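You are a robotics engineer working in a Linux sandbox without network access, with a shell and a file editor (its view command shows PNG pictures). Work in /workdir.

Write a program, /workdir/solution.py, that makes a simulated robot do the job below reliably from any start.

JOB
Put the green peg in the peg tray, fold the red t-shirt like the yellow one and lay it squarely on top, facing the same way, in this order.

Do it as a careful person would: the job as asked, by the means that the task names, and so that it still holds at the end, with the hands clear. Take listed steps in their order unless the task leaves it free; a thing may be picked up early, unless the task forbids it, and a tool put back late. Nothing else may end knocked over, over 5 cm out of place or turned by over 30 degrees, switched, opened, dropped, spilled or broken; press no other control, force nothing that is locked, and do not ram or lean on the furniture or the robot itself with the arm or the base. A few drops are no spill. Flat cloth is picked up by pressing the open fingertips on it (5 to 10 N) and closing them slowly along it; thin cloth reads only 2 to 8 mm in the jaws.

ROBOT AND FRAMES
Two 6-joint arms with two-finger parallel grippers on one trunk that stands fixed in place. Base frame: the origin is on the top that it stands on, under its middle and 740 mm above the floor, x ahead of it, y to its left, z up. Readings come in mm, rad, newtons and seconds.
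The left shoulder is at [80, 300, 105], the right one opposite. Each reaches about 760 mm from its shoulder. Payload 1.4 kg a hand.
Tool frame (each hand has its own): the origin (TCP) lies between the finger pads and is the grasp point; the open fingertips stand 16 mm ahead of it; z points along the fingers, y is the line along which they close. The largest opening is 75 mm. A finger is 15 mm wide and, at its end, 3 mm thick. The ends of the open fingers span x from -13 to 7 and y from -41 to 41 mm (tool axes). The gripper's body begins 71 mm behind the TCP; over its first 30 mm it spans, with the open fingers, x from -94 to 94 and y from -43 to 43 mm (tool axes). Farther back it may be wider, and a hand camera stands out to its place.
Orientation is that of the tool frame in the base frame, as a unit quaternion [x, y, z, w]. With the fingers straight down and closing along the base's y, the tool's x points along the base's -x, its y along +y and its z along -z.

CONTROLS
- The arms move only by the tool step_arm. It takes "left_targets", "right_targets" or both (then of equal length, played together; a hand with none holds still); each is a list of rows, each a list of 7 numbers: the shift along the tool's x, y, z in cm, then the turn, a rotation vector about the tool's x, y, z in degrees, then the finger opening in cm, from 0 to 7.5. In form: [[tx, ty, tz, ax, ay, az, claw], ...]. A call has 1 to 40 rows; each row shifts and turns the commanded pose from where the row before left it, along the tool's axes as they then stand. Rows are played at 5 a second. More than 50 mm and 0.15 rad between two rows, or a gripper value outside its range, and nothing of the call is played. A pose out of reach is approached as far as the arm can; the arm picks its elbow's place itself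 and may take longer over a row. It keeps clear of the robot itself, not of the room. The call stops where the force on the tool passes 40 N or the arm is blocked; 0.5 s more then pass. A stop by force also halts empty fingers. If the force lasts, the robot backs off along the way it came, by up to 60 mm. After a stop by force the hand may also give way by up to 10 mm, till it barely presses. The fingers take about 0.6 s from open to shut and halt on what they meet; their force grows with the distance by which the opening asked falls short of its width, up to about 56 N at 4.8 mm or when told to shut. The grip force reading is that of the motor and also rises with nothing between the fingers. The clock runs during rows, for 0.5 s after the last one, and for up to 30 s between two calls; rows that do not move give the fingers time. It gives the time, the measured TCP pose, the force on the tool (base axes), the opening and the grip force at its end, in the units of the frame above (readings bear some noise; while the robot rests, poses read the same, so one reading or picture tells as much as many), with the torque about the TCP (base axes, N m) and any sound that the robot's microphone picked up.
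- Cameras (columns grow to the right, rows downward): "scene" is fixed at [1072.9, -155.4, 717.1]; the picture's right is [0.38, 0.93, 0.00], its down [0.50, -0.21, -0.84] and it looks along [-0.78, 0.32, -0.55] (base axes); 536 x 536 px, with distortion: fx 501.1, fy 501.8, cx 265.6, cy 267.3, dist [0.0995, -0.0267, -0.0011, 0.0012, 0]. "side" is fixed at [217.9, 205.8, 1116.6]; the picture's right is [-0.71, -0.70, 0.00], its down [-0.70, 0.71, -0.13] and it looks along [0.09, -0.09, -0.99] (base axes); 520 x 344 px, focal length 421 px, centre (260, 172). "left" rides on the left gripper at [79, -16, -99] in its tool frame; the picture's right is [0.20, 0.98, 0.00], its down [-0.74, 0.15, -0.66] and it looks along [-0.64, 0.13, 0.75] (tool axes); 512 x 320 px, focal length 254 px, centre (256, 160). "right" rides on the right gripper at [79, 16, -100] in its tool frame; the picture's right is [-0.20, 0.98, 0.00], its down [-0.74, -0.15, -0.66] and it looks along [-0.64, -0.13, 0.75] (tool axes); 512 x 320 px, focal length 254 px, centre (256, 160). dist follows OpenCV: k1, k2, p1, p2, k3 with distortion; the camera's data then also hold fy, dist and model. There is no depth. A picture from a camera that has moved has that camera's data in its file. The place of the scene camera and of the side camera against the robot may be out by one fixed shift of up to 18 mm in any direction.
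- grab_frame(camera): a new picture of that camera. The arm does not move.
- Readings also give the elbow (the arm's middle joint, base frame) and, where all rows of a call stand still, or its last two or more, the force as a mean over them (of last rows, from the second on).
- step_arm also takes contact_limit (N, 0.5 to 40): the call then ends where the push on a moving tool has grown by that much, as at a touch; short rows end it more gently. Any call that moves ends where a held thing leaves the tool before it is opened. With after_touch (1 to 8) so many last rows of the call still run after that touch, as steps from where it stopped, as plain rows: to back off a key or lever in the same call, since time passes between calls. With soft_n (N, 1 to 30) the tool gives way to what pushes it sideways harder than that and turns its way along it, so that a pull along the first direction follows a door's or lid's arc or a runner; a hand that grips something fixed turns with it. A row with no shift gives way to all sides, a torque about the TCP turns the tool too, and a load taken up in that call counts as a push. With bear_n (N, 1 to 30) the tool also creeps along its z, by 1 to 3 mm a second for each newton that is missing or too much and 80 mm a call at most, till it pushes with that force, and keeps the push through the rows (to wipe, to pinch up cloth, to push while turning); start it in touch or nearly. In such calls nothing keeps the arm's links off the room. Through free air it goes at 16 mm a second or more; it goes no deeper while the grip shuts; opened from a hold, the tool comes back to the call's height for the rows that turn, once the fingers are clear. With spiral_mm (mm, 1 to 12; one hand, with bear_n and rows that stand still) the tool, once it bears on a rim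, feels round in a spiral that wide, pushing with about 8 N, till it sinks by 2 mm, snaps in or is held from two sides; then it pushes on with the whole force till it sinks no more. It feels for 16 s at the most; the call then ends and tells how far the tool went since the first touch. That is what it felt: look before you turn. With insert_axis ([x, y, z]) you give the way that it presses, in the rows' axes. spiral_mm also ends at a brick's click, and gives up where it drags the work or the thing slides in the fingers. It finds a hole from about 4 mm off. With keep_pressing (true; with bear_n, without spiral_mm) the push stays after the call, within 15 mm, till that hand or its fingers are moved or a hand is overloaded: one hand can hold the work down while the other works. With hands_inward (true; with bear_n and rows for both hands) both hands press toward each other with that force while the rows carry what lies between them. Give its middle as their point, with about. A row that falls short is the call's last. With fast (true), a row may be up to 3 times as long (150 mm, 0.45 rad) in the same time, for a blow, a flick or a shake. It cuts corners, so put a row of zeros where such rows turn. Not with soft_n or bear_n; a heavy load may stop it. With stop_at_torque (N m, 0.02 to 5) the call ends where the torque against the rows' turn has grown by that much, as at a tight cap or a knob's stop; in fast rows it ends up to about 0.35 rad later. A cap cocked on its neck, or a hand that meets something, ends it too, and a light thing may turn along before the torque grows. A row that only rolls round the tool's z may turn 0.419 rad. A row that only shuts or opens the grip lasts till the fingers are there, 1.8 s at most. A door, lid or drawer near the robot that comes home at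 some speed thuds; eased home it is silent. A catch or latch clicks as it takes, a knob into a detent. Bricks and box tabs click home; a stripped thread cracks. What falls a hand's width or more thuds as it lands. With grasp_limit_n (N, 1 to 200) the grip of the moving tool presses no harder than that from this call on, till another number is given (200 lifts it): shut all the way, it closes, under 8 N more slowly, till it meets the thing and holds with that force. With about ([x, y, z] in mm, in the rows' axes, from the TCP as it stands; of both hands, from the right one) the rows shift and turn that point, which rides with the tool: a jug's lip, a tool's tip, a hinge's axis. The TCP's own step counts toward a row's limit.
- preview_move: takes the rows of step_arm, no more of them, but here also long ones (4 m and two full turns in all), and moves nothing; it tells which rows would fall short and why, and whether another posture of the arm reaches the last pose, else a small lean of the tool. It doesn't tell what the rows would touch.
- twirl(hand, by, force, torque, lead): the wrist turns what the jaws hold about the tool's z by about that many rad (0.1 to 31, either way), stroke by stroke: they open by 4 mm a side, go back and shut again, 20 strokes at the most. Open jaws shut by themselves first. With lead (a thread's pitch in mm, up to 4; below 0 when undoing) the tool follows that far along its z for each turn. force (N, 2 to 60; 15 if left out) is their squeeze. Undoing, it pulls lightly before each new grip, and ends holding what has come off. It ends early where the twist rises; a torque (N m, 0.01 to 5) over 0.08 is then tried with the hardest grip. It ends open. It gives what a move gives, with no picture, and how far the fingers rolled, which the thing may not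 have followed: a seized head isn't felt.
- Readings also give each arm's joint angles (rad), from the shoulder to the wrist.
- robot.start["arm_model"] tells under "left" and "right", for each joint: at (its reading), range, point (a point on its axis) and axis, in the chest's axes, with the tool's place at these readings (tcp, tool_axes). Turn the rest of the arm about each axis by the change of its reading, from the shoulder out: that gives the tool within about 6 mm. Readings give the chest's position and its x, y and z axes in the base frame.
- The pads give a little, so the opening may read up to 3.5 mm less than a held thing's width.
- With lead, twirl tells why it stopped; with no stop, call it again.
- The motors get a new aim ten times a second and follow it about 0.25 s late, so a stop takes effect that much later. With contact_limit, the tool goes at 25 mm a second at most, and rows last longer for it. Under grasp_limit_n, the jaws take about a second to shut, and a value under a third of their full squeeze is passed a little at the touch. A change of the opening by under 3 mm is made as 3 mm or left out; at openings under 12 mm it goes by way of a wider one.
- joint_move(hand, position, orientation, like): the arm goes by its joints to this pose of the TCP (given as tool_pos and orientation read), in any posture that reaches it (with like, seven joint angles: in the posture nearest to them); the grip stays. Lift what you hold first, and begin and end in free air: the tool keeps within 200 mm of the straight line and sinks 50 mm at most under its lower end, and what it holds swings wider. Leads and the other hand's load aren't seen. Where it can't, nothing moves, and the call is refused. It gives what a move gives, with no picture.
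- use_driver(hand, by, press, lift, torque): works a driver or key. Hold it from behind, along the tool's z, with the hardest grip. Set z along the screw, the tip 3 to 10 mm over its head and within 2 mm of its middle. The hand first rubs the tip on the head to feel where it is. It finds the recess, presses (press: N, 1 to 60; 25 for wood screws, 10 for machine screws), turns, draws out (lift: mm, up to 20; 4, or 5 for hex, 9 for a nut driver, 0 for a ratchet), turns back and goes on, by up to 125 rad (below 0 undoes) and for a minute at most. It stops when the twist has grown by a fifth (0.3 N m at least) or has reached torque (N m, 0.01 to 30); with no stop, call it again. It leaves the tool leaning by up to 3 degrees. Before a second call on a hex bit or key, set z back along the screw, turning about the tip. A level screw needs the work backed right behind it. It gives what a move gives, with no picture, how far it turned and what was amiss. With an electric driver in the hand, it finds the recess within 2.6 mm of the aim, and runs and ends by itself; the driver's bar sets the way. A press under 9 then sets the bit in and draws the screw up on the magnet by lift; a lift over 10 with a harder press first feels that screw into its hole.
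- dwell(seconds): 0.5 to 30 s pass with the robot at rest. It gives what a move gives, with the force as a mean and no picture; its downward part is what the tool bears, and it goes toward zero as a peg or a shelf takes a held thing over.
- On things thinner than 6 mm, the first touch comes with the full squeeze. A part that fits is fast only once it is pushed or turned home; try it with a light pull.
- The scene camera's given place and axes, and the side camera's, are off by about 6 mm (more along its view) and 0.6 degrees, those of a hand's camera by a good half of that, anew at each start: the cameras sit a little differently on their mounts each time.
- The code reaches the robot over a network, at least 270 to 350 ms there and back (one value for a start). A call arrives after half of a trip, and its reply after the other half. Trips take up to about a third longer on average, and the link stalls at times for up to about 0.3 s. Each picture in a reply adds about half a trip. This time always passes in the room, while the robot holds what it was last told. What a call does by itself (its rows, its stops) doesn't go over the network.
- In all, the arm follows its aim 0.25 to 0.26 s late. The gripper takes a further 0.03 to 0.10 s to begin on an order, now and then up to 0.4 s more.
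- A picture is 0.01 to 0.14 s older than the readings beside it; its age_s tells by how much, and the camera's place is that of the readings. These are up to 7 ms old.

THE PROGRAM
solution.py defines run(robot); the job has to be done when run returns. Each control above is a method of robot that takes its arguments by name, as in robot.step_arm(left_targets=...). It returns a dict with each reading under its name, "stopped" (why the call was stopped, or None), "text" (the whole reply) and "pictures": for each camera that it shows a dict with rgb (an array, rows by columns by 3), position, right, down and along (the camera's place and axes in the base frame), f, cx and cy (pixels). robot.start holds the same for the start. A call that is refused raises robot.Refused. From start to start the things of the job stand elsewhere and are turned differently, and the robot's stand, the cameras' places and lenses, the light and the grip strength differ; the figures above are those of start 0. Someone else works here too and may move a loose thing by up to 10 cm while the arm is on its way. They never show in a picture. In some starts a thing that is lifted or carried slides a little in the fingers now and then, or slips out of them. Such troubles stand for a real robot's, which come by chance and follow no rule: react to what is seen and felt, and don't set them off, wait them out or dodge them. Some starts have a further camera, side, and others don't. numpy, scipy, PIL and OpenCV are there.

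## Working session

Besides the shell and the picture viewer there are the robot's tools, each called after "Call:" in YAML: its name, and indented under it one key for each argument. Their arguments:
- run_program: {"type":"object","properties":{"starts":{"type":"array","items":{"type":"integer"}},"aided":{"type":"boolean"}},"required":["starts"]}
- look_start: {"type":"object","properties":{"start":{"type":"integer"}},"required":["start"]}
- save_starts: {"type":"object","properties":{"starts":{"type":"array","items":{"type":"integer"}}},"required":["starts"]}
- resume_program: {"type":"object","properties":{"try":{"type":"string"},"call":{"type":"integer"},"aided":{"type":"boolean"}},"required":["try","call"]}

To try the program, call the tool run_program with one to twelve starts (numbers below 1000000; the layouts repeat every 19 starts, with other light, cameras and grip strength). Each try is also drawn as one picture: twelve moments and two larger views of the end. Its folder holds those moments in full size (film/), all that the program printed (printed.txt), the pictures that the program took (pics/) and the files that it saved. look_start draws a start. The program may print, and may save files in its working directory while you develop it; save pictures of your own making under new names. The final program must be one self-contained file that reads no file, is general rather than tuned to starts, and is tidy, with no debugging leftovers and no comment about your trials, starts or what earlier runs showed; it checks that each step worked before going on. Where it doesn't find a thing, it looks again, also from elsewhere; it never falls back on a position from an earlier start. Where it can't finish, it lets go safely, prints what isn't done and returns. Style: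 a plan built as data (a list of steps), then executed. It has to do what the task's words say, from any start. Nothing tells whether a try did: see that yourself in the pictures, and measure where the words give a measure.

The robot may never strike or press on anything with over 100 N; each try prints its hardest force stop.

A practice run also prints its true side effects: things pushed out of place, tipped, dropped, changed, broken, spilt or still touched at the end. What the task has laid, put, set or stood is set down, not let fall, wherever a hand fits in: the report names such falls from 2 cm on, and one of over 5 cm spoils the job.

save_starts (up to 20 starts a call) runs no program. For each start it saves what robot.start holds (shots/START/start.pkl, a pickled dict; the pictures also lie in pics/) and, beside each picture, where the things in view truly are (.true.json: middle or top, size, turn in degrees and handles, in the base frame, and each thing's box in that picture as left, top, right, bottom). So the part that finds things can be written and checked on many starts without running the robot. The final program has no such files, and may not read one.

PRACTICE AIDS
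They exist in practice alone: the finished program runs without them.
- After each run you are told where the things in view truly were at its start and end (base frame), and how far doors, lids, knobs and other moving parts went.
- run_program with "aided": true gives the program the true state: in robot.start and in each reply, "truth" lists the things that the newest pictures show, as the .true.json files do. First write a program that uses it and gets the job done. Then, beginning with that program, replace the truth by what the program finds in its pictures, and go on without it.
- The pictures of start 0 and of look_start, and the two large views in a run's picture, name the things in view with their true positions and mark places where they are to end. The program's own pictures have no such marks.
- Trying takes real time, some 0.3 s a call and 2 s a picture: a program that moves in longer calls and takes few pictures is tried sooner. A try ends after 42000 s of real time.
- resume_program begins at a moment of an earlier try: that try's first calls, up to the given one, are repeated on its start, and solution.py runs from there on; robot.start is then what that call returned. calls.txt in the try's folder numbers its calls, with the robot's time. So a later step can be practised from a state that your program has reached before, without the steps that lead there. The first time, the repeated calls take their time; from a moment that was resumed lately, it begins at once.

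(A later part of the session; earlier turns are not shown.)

```bash
cd /workdir; ls; wc -l src/*; cat src/mk.sh; cat dev/r21.py; cat src/dbg.py
```

```text
dev
log.txt
pics
runs
shots
solution.py
src
start0
  209 src/1_kin.py
  190 src/2_arms.py
  248 src/3_see.py
  239 src/4_work.py
  395 src/5_job.py
   90 src/dbg.py
    2 src/mk.sh
 1373 total
#!/bin/sh
cd /workdir; cat src/[0-9]_*.py "$@" > solution.py
def run(robot):
    n = layout(robot); job = Job(robot)
    DBG['scene']=('lay_on_pile','return_pile')
    def slabs(s, r, *a):
        T = {t['name']: t for t in robot.grab_frame(camera='side')['truth'] if 'centre' in t}
        with open('snaps.txt', 'a') as f: builtins.print(repr(('slab', ('side',), {})), file=f)
        with open('states.pkl', 'ab') as f: pickle.dump(('slab', 'side', DBG['n'], {k: v for k, v in s.arms.reading.items() if k != 'pictures'}, s.offset, s.whites, s.edge), f)
        DBG['n'] += 1; DBG['truth'].update(T)
        log('   SLAB', [(n[7:-8], tt(T[n]['centre']), T[n]['yaw'] + 45) for n in ('folded yellow t-shirt', 'folded blue t-shirt') if n in T])
    if 'truth' in robot.start and hasattr(robot, 'twirl'):
        wrap(Job, 'draw_pile', slabs); wrap(Job, 'push_pile', slabs)
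        wrap(Bench, 'touch', None, lambda s, posture, *a: log('   touch', {h: pose_of(h, q)[0] for h, q in posture.items()}))
    log('VARIANT',n,VAR,job.fixed); execute(job)


# ======================= development only =======================
import builtins, time, traceback, pickle
np.set_printoptions(precision=1, suppress=True, linewidth=200)
def log(*a):
    with open('log.txt', 'a') as f: builtins.print(*a, file=f)
PEGS=[(252,-82),(206,-194),(263,-172),(315,-24),(235,-58),(181,-95),(191,-144),(225,153),(117,15),(317,-69),(196,-209),(171,18),(165,81),(273,-64),(156,-32),(247,-120),(233,-151),(59,-107),(191,6)]
DBG = dict(tag='', t0=time.time(), truth={}, n=0)
def layout(robot):
    if 'truth' not in robot.start: return 0
    p = [t for t in robot.start['truth'] if t['name'] == 'green peg'][0]['centre']
    return int(np.argmin([math.hypot(p[0] - a, p[1] - b) for a, b in PEGS]))
def wrap(cls, name, after=None, before=None):
    inner = getattr(cls, name)
    def outer(self, *a, **k):
        if before: before(self, *a, **k)
        r = None
        try:
            r = inner(self, *a, **k); return r
        finally:
            if after: after(self, r, *a, **k)
    setattr(cls, name, outer)
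def after_play(s, r, paths, **k):
    r = s.reading; DBG['n'] += 1
    extra = [l[:200] for l in r['text'].split('\n') if l and not l.startswith(('left_', 'right_', 'chest', 'clock', 'left joints', 'right joints'))]
    log(f"[{r['clock']:.1f}s real {time.time()-DBG['t0']:.0f}] {DBG['tag']} rows {len(next(iter(paths.values())))}", (r['stopped'] or '')[:150], extra or '')
def after_move(s, r, legs, **k):
    for h, q in legs[-1].postures[-1].items():
        p, R = s.pose(h); p1, R1 = pose_of(h, q)
        log('    ', h, 'at', p, 'err', p - p1, 'jerr', np.degrees(joints_for(h, p, R) - q), 'tilt', round(math.degrees(math.acos(min(1, -R[2, 2])))), 'open', s.opening(h), 'F', np.array(s.reading[h + '_wrist_force']))
wrap(Arms, 'play', after_play); wrap(Arms, 'move', after_move)
def tt(p): return (TO_TABLE @ p).round().astype(int).tolist()
def grab(self, camera):
    shift = self.offset * (camera == self.fixed[0])
    r = self.robot.grab_frame(camera=camera); DBG['n'] += 1
    for t in r.get('truth', []):
        if 'centre' in t: DBG['truth'][t['name']] = t
    t = DBG['truth'].get('red t-shirt')
    if t and camera == self.fixed[0]:
        log('   truth', [tt(p) for p in t['own_corners']], 'neck', tt(t['neck']), 'open', t['lies_open'], 'top', t['top_z'])
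    with open('snaps.txt', 'a') as f: builtins.print(repr((DBG['tag'], (camera,), DBG['truth'])), file=f)
    with open('states.pkl', 'ab') as f: pickle.dump((DBG['tag'], camera, DBG['n'], {k: v for k, v in self.arms.reading.items() if k != 'pictures'}, shift, self.whites, self.edge, self.arms.offsets), f)
    view = View(camera, r['pictures'][camera], self.arms, self.whites[camera], shift); self.whites[camera] = view.white
    return view
Bench.grab = grab
wrap(Bench, 'miss', lambda s, r, hand, view, point, *a: log('   miss', hand, point, '->', r))
wrap(Bench, 'find_box', lambda s, r, c, *a: log('   box', c, r))
wrap(Bench, 'find_again', lambda s, r, v, c, box, *a: log('   again', c, r and (r.centre - box.centre, round(math.degrees(r.angle - box.angle)))))
wrap(Bench, 'look', lambda s, r, *a: s.grab('side') if s.fixed[0] == 'scene' else s.grab('scene') if DBG['tag'] in DBG.get('scene', ()) else None)
wrap(Arms, 'true_up', lambda s, r, hand, twist: log('   wrist', hand, np.degrees(s.offsets[hand][3:])))
wrap(Bench, 'blindness', lambda s, r, c: log('   blind', c, round(r, 3)))
wrap(Bench, 'pinch', lambda s, r, *a: log('   pinched', [s.arms.opening(h) for h in s.pinches], 'deeper', [round(length(d)) for d in s.deeper.values()]), lambda s, *a: log('   pinch', {h: (p.point, round(math.degrees(bearing(p.closing)))) for h, p in s.pinches.items()}, 'misses', s.misses))
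wrap(Job, 'find_pile', lambda s, r: s.pile and log('   pile', s.pile.centre, round(math.degrees(s.pile.angle)), 'true', [(tt(DBG['truth'][n]['centre']), DBG['truth'][n]['yaw'] + 45) for n in ('folded yellow t-shirt', 'folded blue t-shirt') if n in DBG['truth']]))
wrap(View, 'collar', lambda s, r, near, *a: log('   collar', near, '->', r))
wrap(Job, 'lie', lambda s, r: r and log('   lie', round(r.length), round(math.degrees(bearing(r.up))), r.neck))
wrap(Job, 'misses_at_pile', lambda s, r, *a: log('   there', r))
def before_release(s, *a):
    if DBG['tag'] == 'lay_on_pile':
        F = turned(s.pile.angle - math.pi / 2)
        log('   RELEASE', {h: ((s.arms.pose(h)[0] - s.misses[h] - s.pile.centre * FLAT) @ F).round().tolist() for h in HANDS}, [s.arms.opening(h) for h in HANDS])
wrap(Bench, 'release', None, before_release)
def logged(step):
    def guard(f, what):
        def inner(job):
            DBG['tag'] = step.act.__name__
            if what == 'act': log('==', DBG['tag'], 'call', DBG['n'])
            try: r = f(job)
            except Setback as e: log('   SETBACK', what, e); raise
            except Exception: log('   SETBACK', traceback.format_exc()); raise
            if what == 'done': log('   done?', DBG['tag'], r)
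            return r
        return inner
    return guard(step.act, 'act'), guard(step.done, 'done')
_new = {step.act: logged(step) for step in PLAN}
PLAN = [Step(s.words, *_new[s.act], s.needs and _new[s.needs][0]) for s in PLAN]
DBG['tag'] = 'put_peg'
def after_through(s, r, posture, stations, idle=None):
    if idle is not None: return
    for q, st in zip(r[0], stations):
        for h in q:
            e = length(pose_of(h, q[h])[0] - st[h].tip)
            if e > 2: log('   SHORT', DBG['tag'], h, st[h].tip, round(e))
    ws = [(q['left'], st['left'].wishes[3]) for q, st in zip(r[0], stations) if 'left' in st and len(st['left'].wishes) > 3]
    if ws: log('   hinge off/tilt', [(round(math.degrees(math.acos(min(1, pose_of('left', q)[1] @ w[0] @ w[1])))), round(math.degrees(math.acos(-pose_of('left', q)[1][2, 2])))) for q, w in ws])
def after_stance(s, r, pinches, *a, **k):
    for h, q in r[0].items():
        R = pose_of(h, q)[1]; tilt = math.degrees(math.acos(min(1, -R[2, 2]))); off = math.degrees(math.acos(min(1, R[:, 1] @ r[1][h].closing))); slant = math.degrees(math.asin(R[2, 1]))
        if tilt > 30 or off > 10 or abs(slant) > 2: log('   STANCE', DBG['tag'], h, pinches[h].point, 'tilt', round(tilt), 'off', round(off), 'slant', round(slant, 1))
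wrap(Arms, 'through', after_through); wrap(Bench, 'stance', after_stance)
```

```bash
cd /workdir; cat src/1_kin.py src/2_arms.py
```

```text
"""Put the green peg in its tray, then fold the red t-shirt and lay it on the pile.

Lengths are in mm.  All places are in the table's frame: the base frame turned so that ALONG runs
along the table's front edge, toward the pile, and INWARD away from that edge.  A hand's place is
that of its fingertips.
"""
import contextlib
import itertools
import math
import re
from collections import namedtuple

import cv2
import numpy as np
from scipy import ndimage
from scipy.spatial.transform import Rotation

# ---------------------------------------------------------------------------------- geometry

ALONG, INWARD, UP = np.eye(3)
FLAT = np.array([1.0, 1.0, 0.0])


def at(x, y, z=0.0):
    return np.array([x, y, z], float)


def length(vector):
    return float(np.linalg.norm(vector))


def unit(vector):
    return vector / max(length(vector), 1e-9)


def toward(angle):
    return at(math.cos(angle), math.sin(angle))


def bearing(vector):
    return math.atan2(vector[1], vector[0])


def left_of(vector):
    return at(-vector[1], vector[0])


def turned(angle):
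    return np.column_stack([toward(angle), left_of(toward(angle)), UP])


def wrapped(angle, period=2 * math.pi):
    return (angle + period / 2) % period - period / 2


# -------------------------------------------------------------------------------- kinematics

HANDS = ("left", "right")
MOUNT_ANGLE = math.pi / 4
TO_TABLE = turned(-MOUNT_ANGLE)
FOOT = {"left": TO_TABLE @ at(60, 300), "right": TO_TABLE @ at(60, -300)}
POLE = unit(TO_TABLE @ at(-0.28, 0, 1))
TIP = at(-3, 0, 16)
SHOULDER_OUT, SHOULDER_UP, UPPER_ARM, FOREARM, FOREARM_BEND = 20.0, 105.0, 264.0, 252.2, 0.2402
WRIST, HAND, CRANK = 74.0, 166.3 + TIP[2], 44.0 + TIP[0]
LOW = np.array([-2.5 - MOUNT_ANGLE, -1.53, 0.30, -1.535, -1.535, -2.059])
HIGH = np.array([2.5 - MOUNT_ANGLE, 2.05, 3.05, 1.535, 1.535, 2.059])
SPARE = np.array([0.1, 0.1, 0.1, 0.1, 0.1, 0.06])
PARKED = {"left": np.array([0.55, -0.55, 1.9, 1.0, 0, 0]), "right": np.array([-1.45, -0.45, 1.8, 1.0, 0, 0])}
OVER_FLOOR = {"left": np.array([-1.7, 0.98, 0.75, 1.05, 0.7, 1.8]), "right": np.array([-0.9, 0.35, 1.35, 1.35, 0, 0])}

# Balls that cover a hand (tool axes) and, after them, the links behind it.
HAND_BALLS = np.array([[79, 0, -99], [30, 0, -120], [-44, 0, -105], [-70, 0, -88], [-20, 0, -45], [-44, 0, -166]]) - TIP
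RADII = np.array([24, 18, 50, 40, 28, 45, 40, 48, 40, 42, 45, 55, 45.0])


def chain(hand, joints):
    """Fingertip places, tool axes and covering balls for rows of (pan, shoulder, elbow, pitch, yaw, roll)."""
    pan, lift, bend, pitch, yaw, roll = np.atleast_2d(joints).T[:, :, None]
    out, side = np.cos(pan) * ALONG + np.sin(pan) * INWARD, np.cos(pan) * INWARD - np.sin(pan) * ALONG

    def ray(angle):
        return np.sin(angle) * out + np.cos(angle) * UP

    shoulder = FOOT[hand] + SHOULDER_UP * UP + SHOULDER_OUT * out
    elbow = shoulder + UPPER_ARM * ray(lift)
    wrist = elbow + FOREARM * ray(lift + bend - FOREARM_BEND)
    link, belly = ray(lift + bend + pitch), ray(lift + bend + pitch + math.pi / 2)
    knuckle = wrist + WRIST * link
    z, flank = np.cos(yaw) * link + np.sin(yaw) * side, np.cos(yaw) * side - np.sin(yaw) * link
    x, y = np.cos(roll) * belly + np.sin(roll) * flank, np.cos(roll) * flank - np.sin(roll) * belly
    tips, axes = knuckle + HAND * z + CRANK * x, np.stack([x, y, z], 2)
    links = [knuckle - 55 * belly, wrist, wrist - 35 * belly, (2 * wrist + elbow) / 3, (wrist + 2 * elbow) / 3,
             elbow, (elbow + shoulder) / 2]
    balls = np.concatenate([tips[:, None] + np.einsum("nij,kj->nki", axes, HAND_BALLS), np.stack(links, 1)], 1)
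    return tips, axes, balls


def pose_of(hand, joints):
    tips, axes, _ = chain(hand, joints)
    return tips[0], axes[0]


def reach_with(hand, tip, wrists):
    """Joints that bring the fingertips to tip with each row of (slope, yaw, roll), and the spans they need."""
    slope, yaw, roll = wrists.T
    ahead = WRIST + HAND * np.cos(yaw) - CRANK * np.sin(roll) * np.sin(yaw)
    aside = HAND * np.sin(yaw) + CRANK * np.sin(roll) * np.cos(yaw)
    offset = (tip - FOOT[hand]) * FLAT
    swing = np.arcsin(np.clip(aside / max(length(offset), 1.0), -0.99, 0.99))
    out = length(offset) * np.cos(swing) - SHOULDER_OUT - ahead * np.sin(slope) - CRANK * np.cos(roll) * np.cos(slope)
    up = tip[2] - SHOULDER_UP - ahead * np.cos(slope) + CRANK * np.cos(roll) * np.sin(slope)
    span = np.hypot(out, up)
    cosine = np.clip((span ** 2 - UPPER_ARM ** 2 - FOREARM ** 2) / (2 * UPPER_ARM * FOREARM), -0.999, 0.9999)
    bend = np.arccos(cosine) + FOREARM_BEND
    lift = np.arctan2(out, up) - np.arctan2(FOREARM * np.sqrt(1 - cosine ** 2), UPPER_ARM + FOREARM * cosine)
    return np.stack([bearing(offset) - swing, lift, bend, slope - lift - bend, yaw, roll], 1), span


def joints_for(hand, tip, axes):
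    x, _, z = axes.T
    out = unit((tip - HAND * z - CRANK * x - FOOT[hand]) * FLAT)
    slope = wrapped(math.atan2(z @ out, z[2]) - 2.5) + 2.5
    belly = math.cos(slope) * out - math.sin(slope) * UP
    yaw = math.asin(np.clip(z @ left_of(out), -1, 1))
    roll = math.atan2(x @ np.cross(z, belly), x @ belly)
    return reach_with(hand, tip, np.array([[slope, yaw, roll]]))[0][0]


# A hand's goal: where its fingertips go, and wishes (line in the tool, its direction, weight) for its attitude.
Goal = namedtuple("Goal", "tip wishes")
CLOSING, FINGERS = np.eye(3)[1:]


def gripping(tip, closing, pointing=-UP):
    """The goal with the fingers pointing that way and both fingertips level on the line of closing."""
    return Goal(tip, [(CLOSING, closing, at(4, 4, 30)), (FINGERS, unit(pointing), 2.0)])


def excess(values, softness):
    """The values' positive parts, with the kink at zero rounded off."""
    return softness * np.logaddexp(0, values / softness)


class Planner:
    """Finds postures that meet the hands' goals, clear of the robot itself and of the boxes on the table.

    Postures hold the joints' true angles: their readings plus the arm's offsets.
    """

    def __init__(self):
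        self.boxes, self.offsets = [], {hand: np.zeros(6) for hand in HANDS}

    def strain(self, hand, goal, wrists):
        """How far each candidate wrist misses the wishes, the joint ranges and the room it needs; and its balls."""
        joints, span = reach_with(hand, goal.tip, wrists)
        readings = joints - self.offsets[hand]
        axes, balls = chain(hand, joints)[1], chain(hand, readings)[2]
        terms = [weight * (axes @ line - direction) for line, direction, weight in goal.wishes]
        terms.append(0.6 * excess(span - 499, 1.2)[:, None])
        terms.append(60 * excess(np.maximum(LOW + SPARE - readings, readings - HIGH + SPARE), 0.008))
        girth = np.interp(balls[:, :, 2], (130, 190), (78, 62))
        overlaps = [RADII + 5 - balls[:, :, 2], RADII + girth - np.linalg.norm(np.cross(balls, POLE), axis=2)]
        for other, foot in FOOT.items():
            count = 6 if other == hand else 9
            overlaps.append(RADII[:count] + 82 - np.linalg.norm((balls[:, :count] - foot) * FLAT, axis=2))
        for box in self.boxes:
            local = (balls[:, :9] - box.centre * FLAT) @ turned(box.angle)
            outside = np.abs(local) - at(*np.divide(box.size, 2), box.centre[2])
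            overlaps.append(RADII[:9] + 5 - np.linalg.norm(np.maximum(0, outside), axis=2))
        return np.concatenate(terms + [0.3 * excess(overlap, 1.2) for overlap in overlaps], 1), balls

    def solve(self, goals, start, idle=None, keep=0.25):
        """The posture near start that best meets the hands' goals, and its remaining strain."""
        first = np.concatenate([[start[hand][1:4].sum(), *start[hand][4:]] for hand in goals])
        count = len(first)
        resting = [chain(hand, joints - self.offsets[hand])[2] for hand, joints in (idle or {}).items()]

        def residuals(wrists):
            terms, bodies = [keep * (wrists - first)], list(resting)
            for index, (hand, goal) in enumerate(goals.items()):
                term, balls = self.strain(hand, goal, wrists[:, 3 * index:3 * index + 3])
                terms.append(term)
                bodies.append(balls)
            if len(bodies) == 2:
                gaps = np.linalg.norm(bodies[0][:, :, None] - bodies[1][:, None], axis=3) - RADII[:, None] - RADII
                terms.append(0.15 * excess(34 - gaps, 2.0).reshape(len(wrists), -1))
            return np.concatenate(terms, 1)

        wrists, probes = first, np.vstack([np.zeros(count), 1e-5 * np.eye(count)])
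        for _ in range(40):
            rows = residuals(wrists + probes)
            slopes = (rows[1:] - rows[0]) / 1e-5
            steps = [np.linalg.solve(slopes @ slopes.T + damping * np.eye(count), slopes @ rows[0]) for damping in (0.3, 10, 300)]
            trials = np.array([wrists] + [wrists - part * step * min(1, 0.3 / (np.abs(step).max() + 1e-9))
                                          for step in steps for part in (1, 0.4, 0.1)])
            costs = (residuals(trials) ** 2).sum(1)
            wrists = trials[costs.argmin()]
            if costs.min() > costs[0] - 1e-3:
                break
        posture = {hand: reach_with(hand, goal.tip, wrists[None, 3 * index:3 * index + 3])[0][0]
                   for index, (hand, goal) in enumerate(goals.items())}
        return posture, float((residuals(wrists[None])[0, count:] ** 2).sum())

    def solve_afresh(self, hand, goal):
        """One arm's best joints for a goal, from whichever way round the wrist gets there."""
        slope = 2.9 - max(0.0, goal.tip[2] - 100) / 250
        seeds = reach_with(hand, goal.tip, np.array([[slope, 0, roll] for roll in (-1.4, 0, 1.4)]))[0]
        return min((self.solve({hand: goal}, {hand: seed}, keep=0.02) for seed in seeds), key=lambda found: found[1])[0][hand]


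# ------------------------------------------------------------------------------------ motion

FRICTION = np.radians([0.45, 0.8, 0.9, 2.2, 2.0, 1.3])
SAG = np.radians([0, 0.3, -0.2, 0.6, 0, 0])
STIFFNESS = 1000.0 * np.array([80, 80, 80, 10, 10, 10])
FULL_STEP, FULL_TURN, MOST_ROWS, WATCHED_ROWS = 46.0, 0.14, 40, 14
CLEAR_HEIGHT, HOLDING = 115.0, 0.7

# A stretch of motion: postures to pass, the finger opening at its end, and the longest step of a row.
Leg = namedtuple("Leg", "postures opening step rows", defaults=(FULL_STEP, 1))


class Setback(Exception):
    """A step did not go as planned; the scene has to be looked at again."""


class Unseen(Setback):
    """A thing does not show in the pictures; it has to be looked for from other places."""


class Stuck(Setback):
    """Another go at the step would not help."""


def pressing(posture, force):
    """The aim at which the soft joints make the fingertips bear straight down with force."""
    aims = {}
    for hand, joints in posture.items():
        heights = chain(hand, joints + np.vstack([np.zeros(6), 1e-4 * np.eye(6)]))[0][:, 2]
        levers = (heights[1:] - heights[0]) / 1e-4
        aims[hand] = joints - force * levers / STIFFNESS
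    return aims


def paced(aims, leg):
    """Poses along the joint aims, for each hand, spaced evenly and no farther apart than the leg allows."""
    knots = np.arange(len(aims))
    fine = np.linspace(0, knots[-1], 16 * knots[-1] + 1)

    def between(hand, places):
        joints = np.array([aim[hand] for aim in aims])
        return chain(hand, np.stack([np.interp(places, knots, column) for column in joints.T], 1))[:2]

    effort = np.full(len(fine) - 1, 1e-6)
    for hand in aims[0]:
        tips, axes = between(hand, fine)
        turns = np.arccos(np.clip((np.einsum("nij,nij->n", axes[1:], axes[:-1]) - 1) / 2, -1, 1))
        shifts = np.linalg.norm(np.diff(tips, axis=0), axis=1)
        effort = np.maximum(effort, np.maximum(shifts / leg.step, turns / (FULL_TURN * max(1, leg.step / FULL_STEP))))
    total = np.concatenate([[0], np.cumsum(effort)])
    marks = np.linspace(0, total[-1], max(math.ceil(total[-1]), leg.rows) + 1)[1:]
    return {hand: list(zip(*between(hand, np.interp(marks, total, fine)))) for hand in aims[0]}


def rejoining(pose, step):
    """Two steps that lead from a pose to one of a path."""
    turn = Rotation.from_matrix(pose[1].T @ step[1]).as_rotvec()
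    return [(pose[0] + part * (step[0] - pose[0]), pose[1] @ Rotation.from_rotvec(part * turn).as_matrix(), step[2])
            for part in (1 / 3, 2 / 3)]


class Arms(Planner):
    """Plays the arms' moves, aiming each joint ahead by what its friction holds back and its reading is off."""

    def __init__(self, robot):
        super().__init__()
        self.robot, self.reading, self.astray = robot, robot.start, set()
        self.aim = {hand: self.read_pose(hand) for hand in HANDS}
        self.claw = {hand: min(75.0, self.opening(hand)) for hand in HANDS}
        self.lead = {hand: np.array([FRICTION - SAG, -FRICTION - SAG]) for hand in HANDS}

    def read_pose(self, hand):
        axes = TO_TABLE @ Rotation.from_quat(self.reading[hand + "_orientation"]).as_matrix()
        return TO_TABLE @ self.reading[hand + "_tool_pos"] + axes @ TIP, axes

    def pose(self, hand):
        return pose_of(hand, self.posture([hand])[hand])

    def opening(self, hand):
        return self.reading[hand + "_opening"]

    def posture(self, hands=HANDS):
        return {hand: joints_for(hand, *self.read_pose(hand)) + self.offsets[hand] for hand in hands}

    def true_up(self, hand, twist):
        """Put it down to the wrist's joints that the hand truly stands turned by twist, a rotation vector."""
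        axes = chain(hand, self.posture([hand])[hand] + np.vstack([np.zeros(6), 1e-4 * np.eye(6)[3:]]))[1]
        spins = Rotation.from_matrix(axes[1:] @ axes[0].T).as_rotvec() / 1e-4
        change = np.concatenate([np.zeros(3), np.linalg.solve(spins.T, twist)])
        self.offsets[hand] += change
        self.lead[hand] -= change

    def through(self, posture, stations, idle=None):
        """The postures that meet each station's goals in turn, from posture on, and their mean strain."""
        if idle is None:
            idle = self.posture([hand for hand in HANDS if hand not in posture])
        postures, total = [], 0.0
        for goals in stations:
            posture, cost = self.solve(goals, posture, idle)
            postures.append(posture)
            total += cost
        return postures, total / len(stations)

    def shifted(self, posture, shift):
        """The posture with the fingertips moved by shift (one for all, or one a hand) in the same attitude."""
        goals = {}
        for hand, joints in posture.items():
            tip, axes = pose_of(hand, joints)
            goals[hand] = Goal(tip + (shift[hand] if isinstance(shift, dict) else shift),
                               [(CLOSING, axes[:, 1], at(8, 8, 30)), (FINGERS, axes[:, 2], 4.0)])
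        return self.through(posture, [goals])[0][0]

    def raised(self, posture, height=CLEAR_HEIGHT):
        return self.shifted(posture, {hand: UP * max(0.0, height - pose_of(hand, joints)[0][2])
                                      for hand, joints in posture.items()})

    def travel(self, posture, opening):
        """Go to posture from above, over everything on the table."""
        way = [self.raised(self.posture(posture)), self.raised(posture), self.shifted(posture, 12 * UP)]
        self.move([Leg(way[:1], None), Leg(way[1:], opening), Leg([posture], opening, 12)], learn=True)

    def park(self):
        if any(np.abs(joints - PARKED[hand]).max() > 0.15 for hand, joints in self.posture().items()):
            self.move([Leg([self.raised(self.posture()), PARKED], None)])

    def move(self, legs, learn=False, **options):
        """Play the legs.  With learn, they end in free air: note how far the joints trail their aims there.

        After a call that broke off, that tells where the aim has got to instead.
        """
        hands = list(legs[0].postures[0])
        posture = self.posture(hands)
        aims = [{hand: joints_for(hand, *self.aim[hand]) for hand in hands}]
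        lead = {hand: aims[0][hand] - posture[hand] for hand in hands}
        run_up = {hand: np.zeros(6) for hand in hands}
        claw, paths = dict(self.claw), {hand: [] for hand in hands}
        for leg in legs:
            aims = aims[-1:]
            for following in leg.postures:
                for hand in hands:
                    change = following[hand] - posture[hand]
                    run_up[hand] = change + np.where(change * run_up[hand] >= 0, run_up[hand], 0)
                    lead[hand] = np.select([change > 0.002, change < -0.002], self.lead[hand], lead[hand])
                posture = following
                aims.append({hand: np.clip(posture[hand] + lead[hand], LOW + 0.01, HIGH - 0.01) for hand in hands})
            for hand, poses in paced(aims, leg).items():
                openings = np.linspace(claw[hand], claw[hand] if leg.opening is None else leg.opening, len(poses) + 1)
                paths[hand] += [(*pose, opening) for pose, opening in zip(poses, openings[1:])]
                claw[hand] = openings[-1]
        self.play(paths, fast=any(leg.step > FULL_STEP for leg in legs), **options)
        for hand, joints in self.posture(hands if learn else []).items():
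            if hand in self.astray:
                self.aim[hand], self.astray = pose_of(hand, joints + lead[hand]), self.astray - {hand}
                continue
            for known, moved in zip(self.lead[hand], (run_up[hand] > 0.03, run_up[hand] < -0.03)):
                known[moved] += 0.6 * np.clip(aims[-1][hand] - joints - known, -FRICTION, FRICTION)[moved]

    def rows(self, hand, path):
        rows = []
        for tip, axes, opening in path:
            last_tip, last_axes = self.aim[hand]
            shift = last_axes.T @ (tip - axes @ TIP - last_tip) + TIP
            turn = Rotation.from_matrix(last_axes.T @ axes).as_rotvec(degrees=True)
            rows.append([*(shift / 10).tolist(), *turn.tolist(), float(opening) / 10])
            self.aim[hand], self.claw[hand] = (tip, axes), opening
        return rows

    def play(self, paths, most=MOST_ROWS, **options):
        """Play each hand's poses in calls of at most so many rows; a thing that only shifts in the fingers does not end them."""
        while any(paths.values()):
            count = max(map(len, paths.values()))
            done = math.ceil(count / math.ceil(count / most))
            rows = {hand + "_targets": self.rows(hand, path[:done]) for hand, path in paths.items()}
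            try:
                self.reading = self.robot.step_arm(**rows, **options)
            except self.robot.Refused as refusal:
                self.reading = dict(self.robot.dwell(seconds=0.5), stopped=str(refusal))
            stopped = self.reading["stopped"]
            if stopped or "out of reach" in self.reading["text"]:
                self.aim.update({hand: self.read_pose(hand) for hand in paths})
                shifted = re.search(r"row (\d+).*left the tool", stopped or "")
                if not shifted or min(map(self.opening, paths)) < HOLDING:
                    self.astray |= set(paths)
                    raise Setback(stopped or "a pose was out of reach")
                done = int(shifted[1]) - 1
            paths = {hand: path[done:] for hand, path in paths.items()}
            if stopped:
                paths = {hand: rejoining(self.aim[hand], path[0]) + path for hand, path in paths.items()}
```

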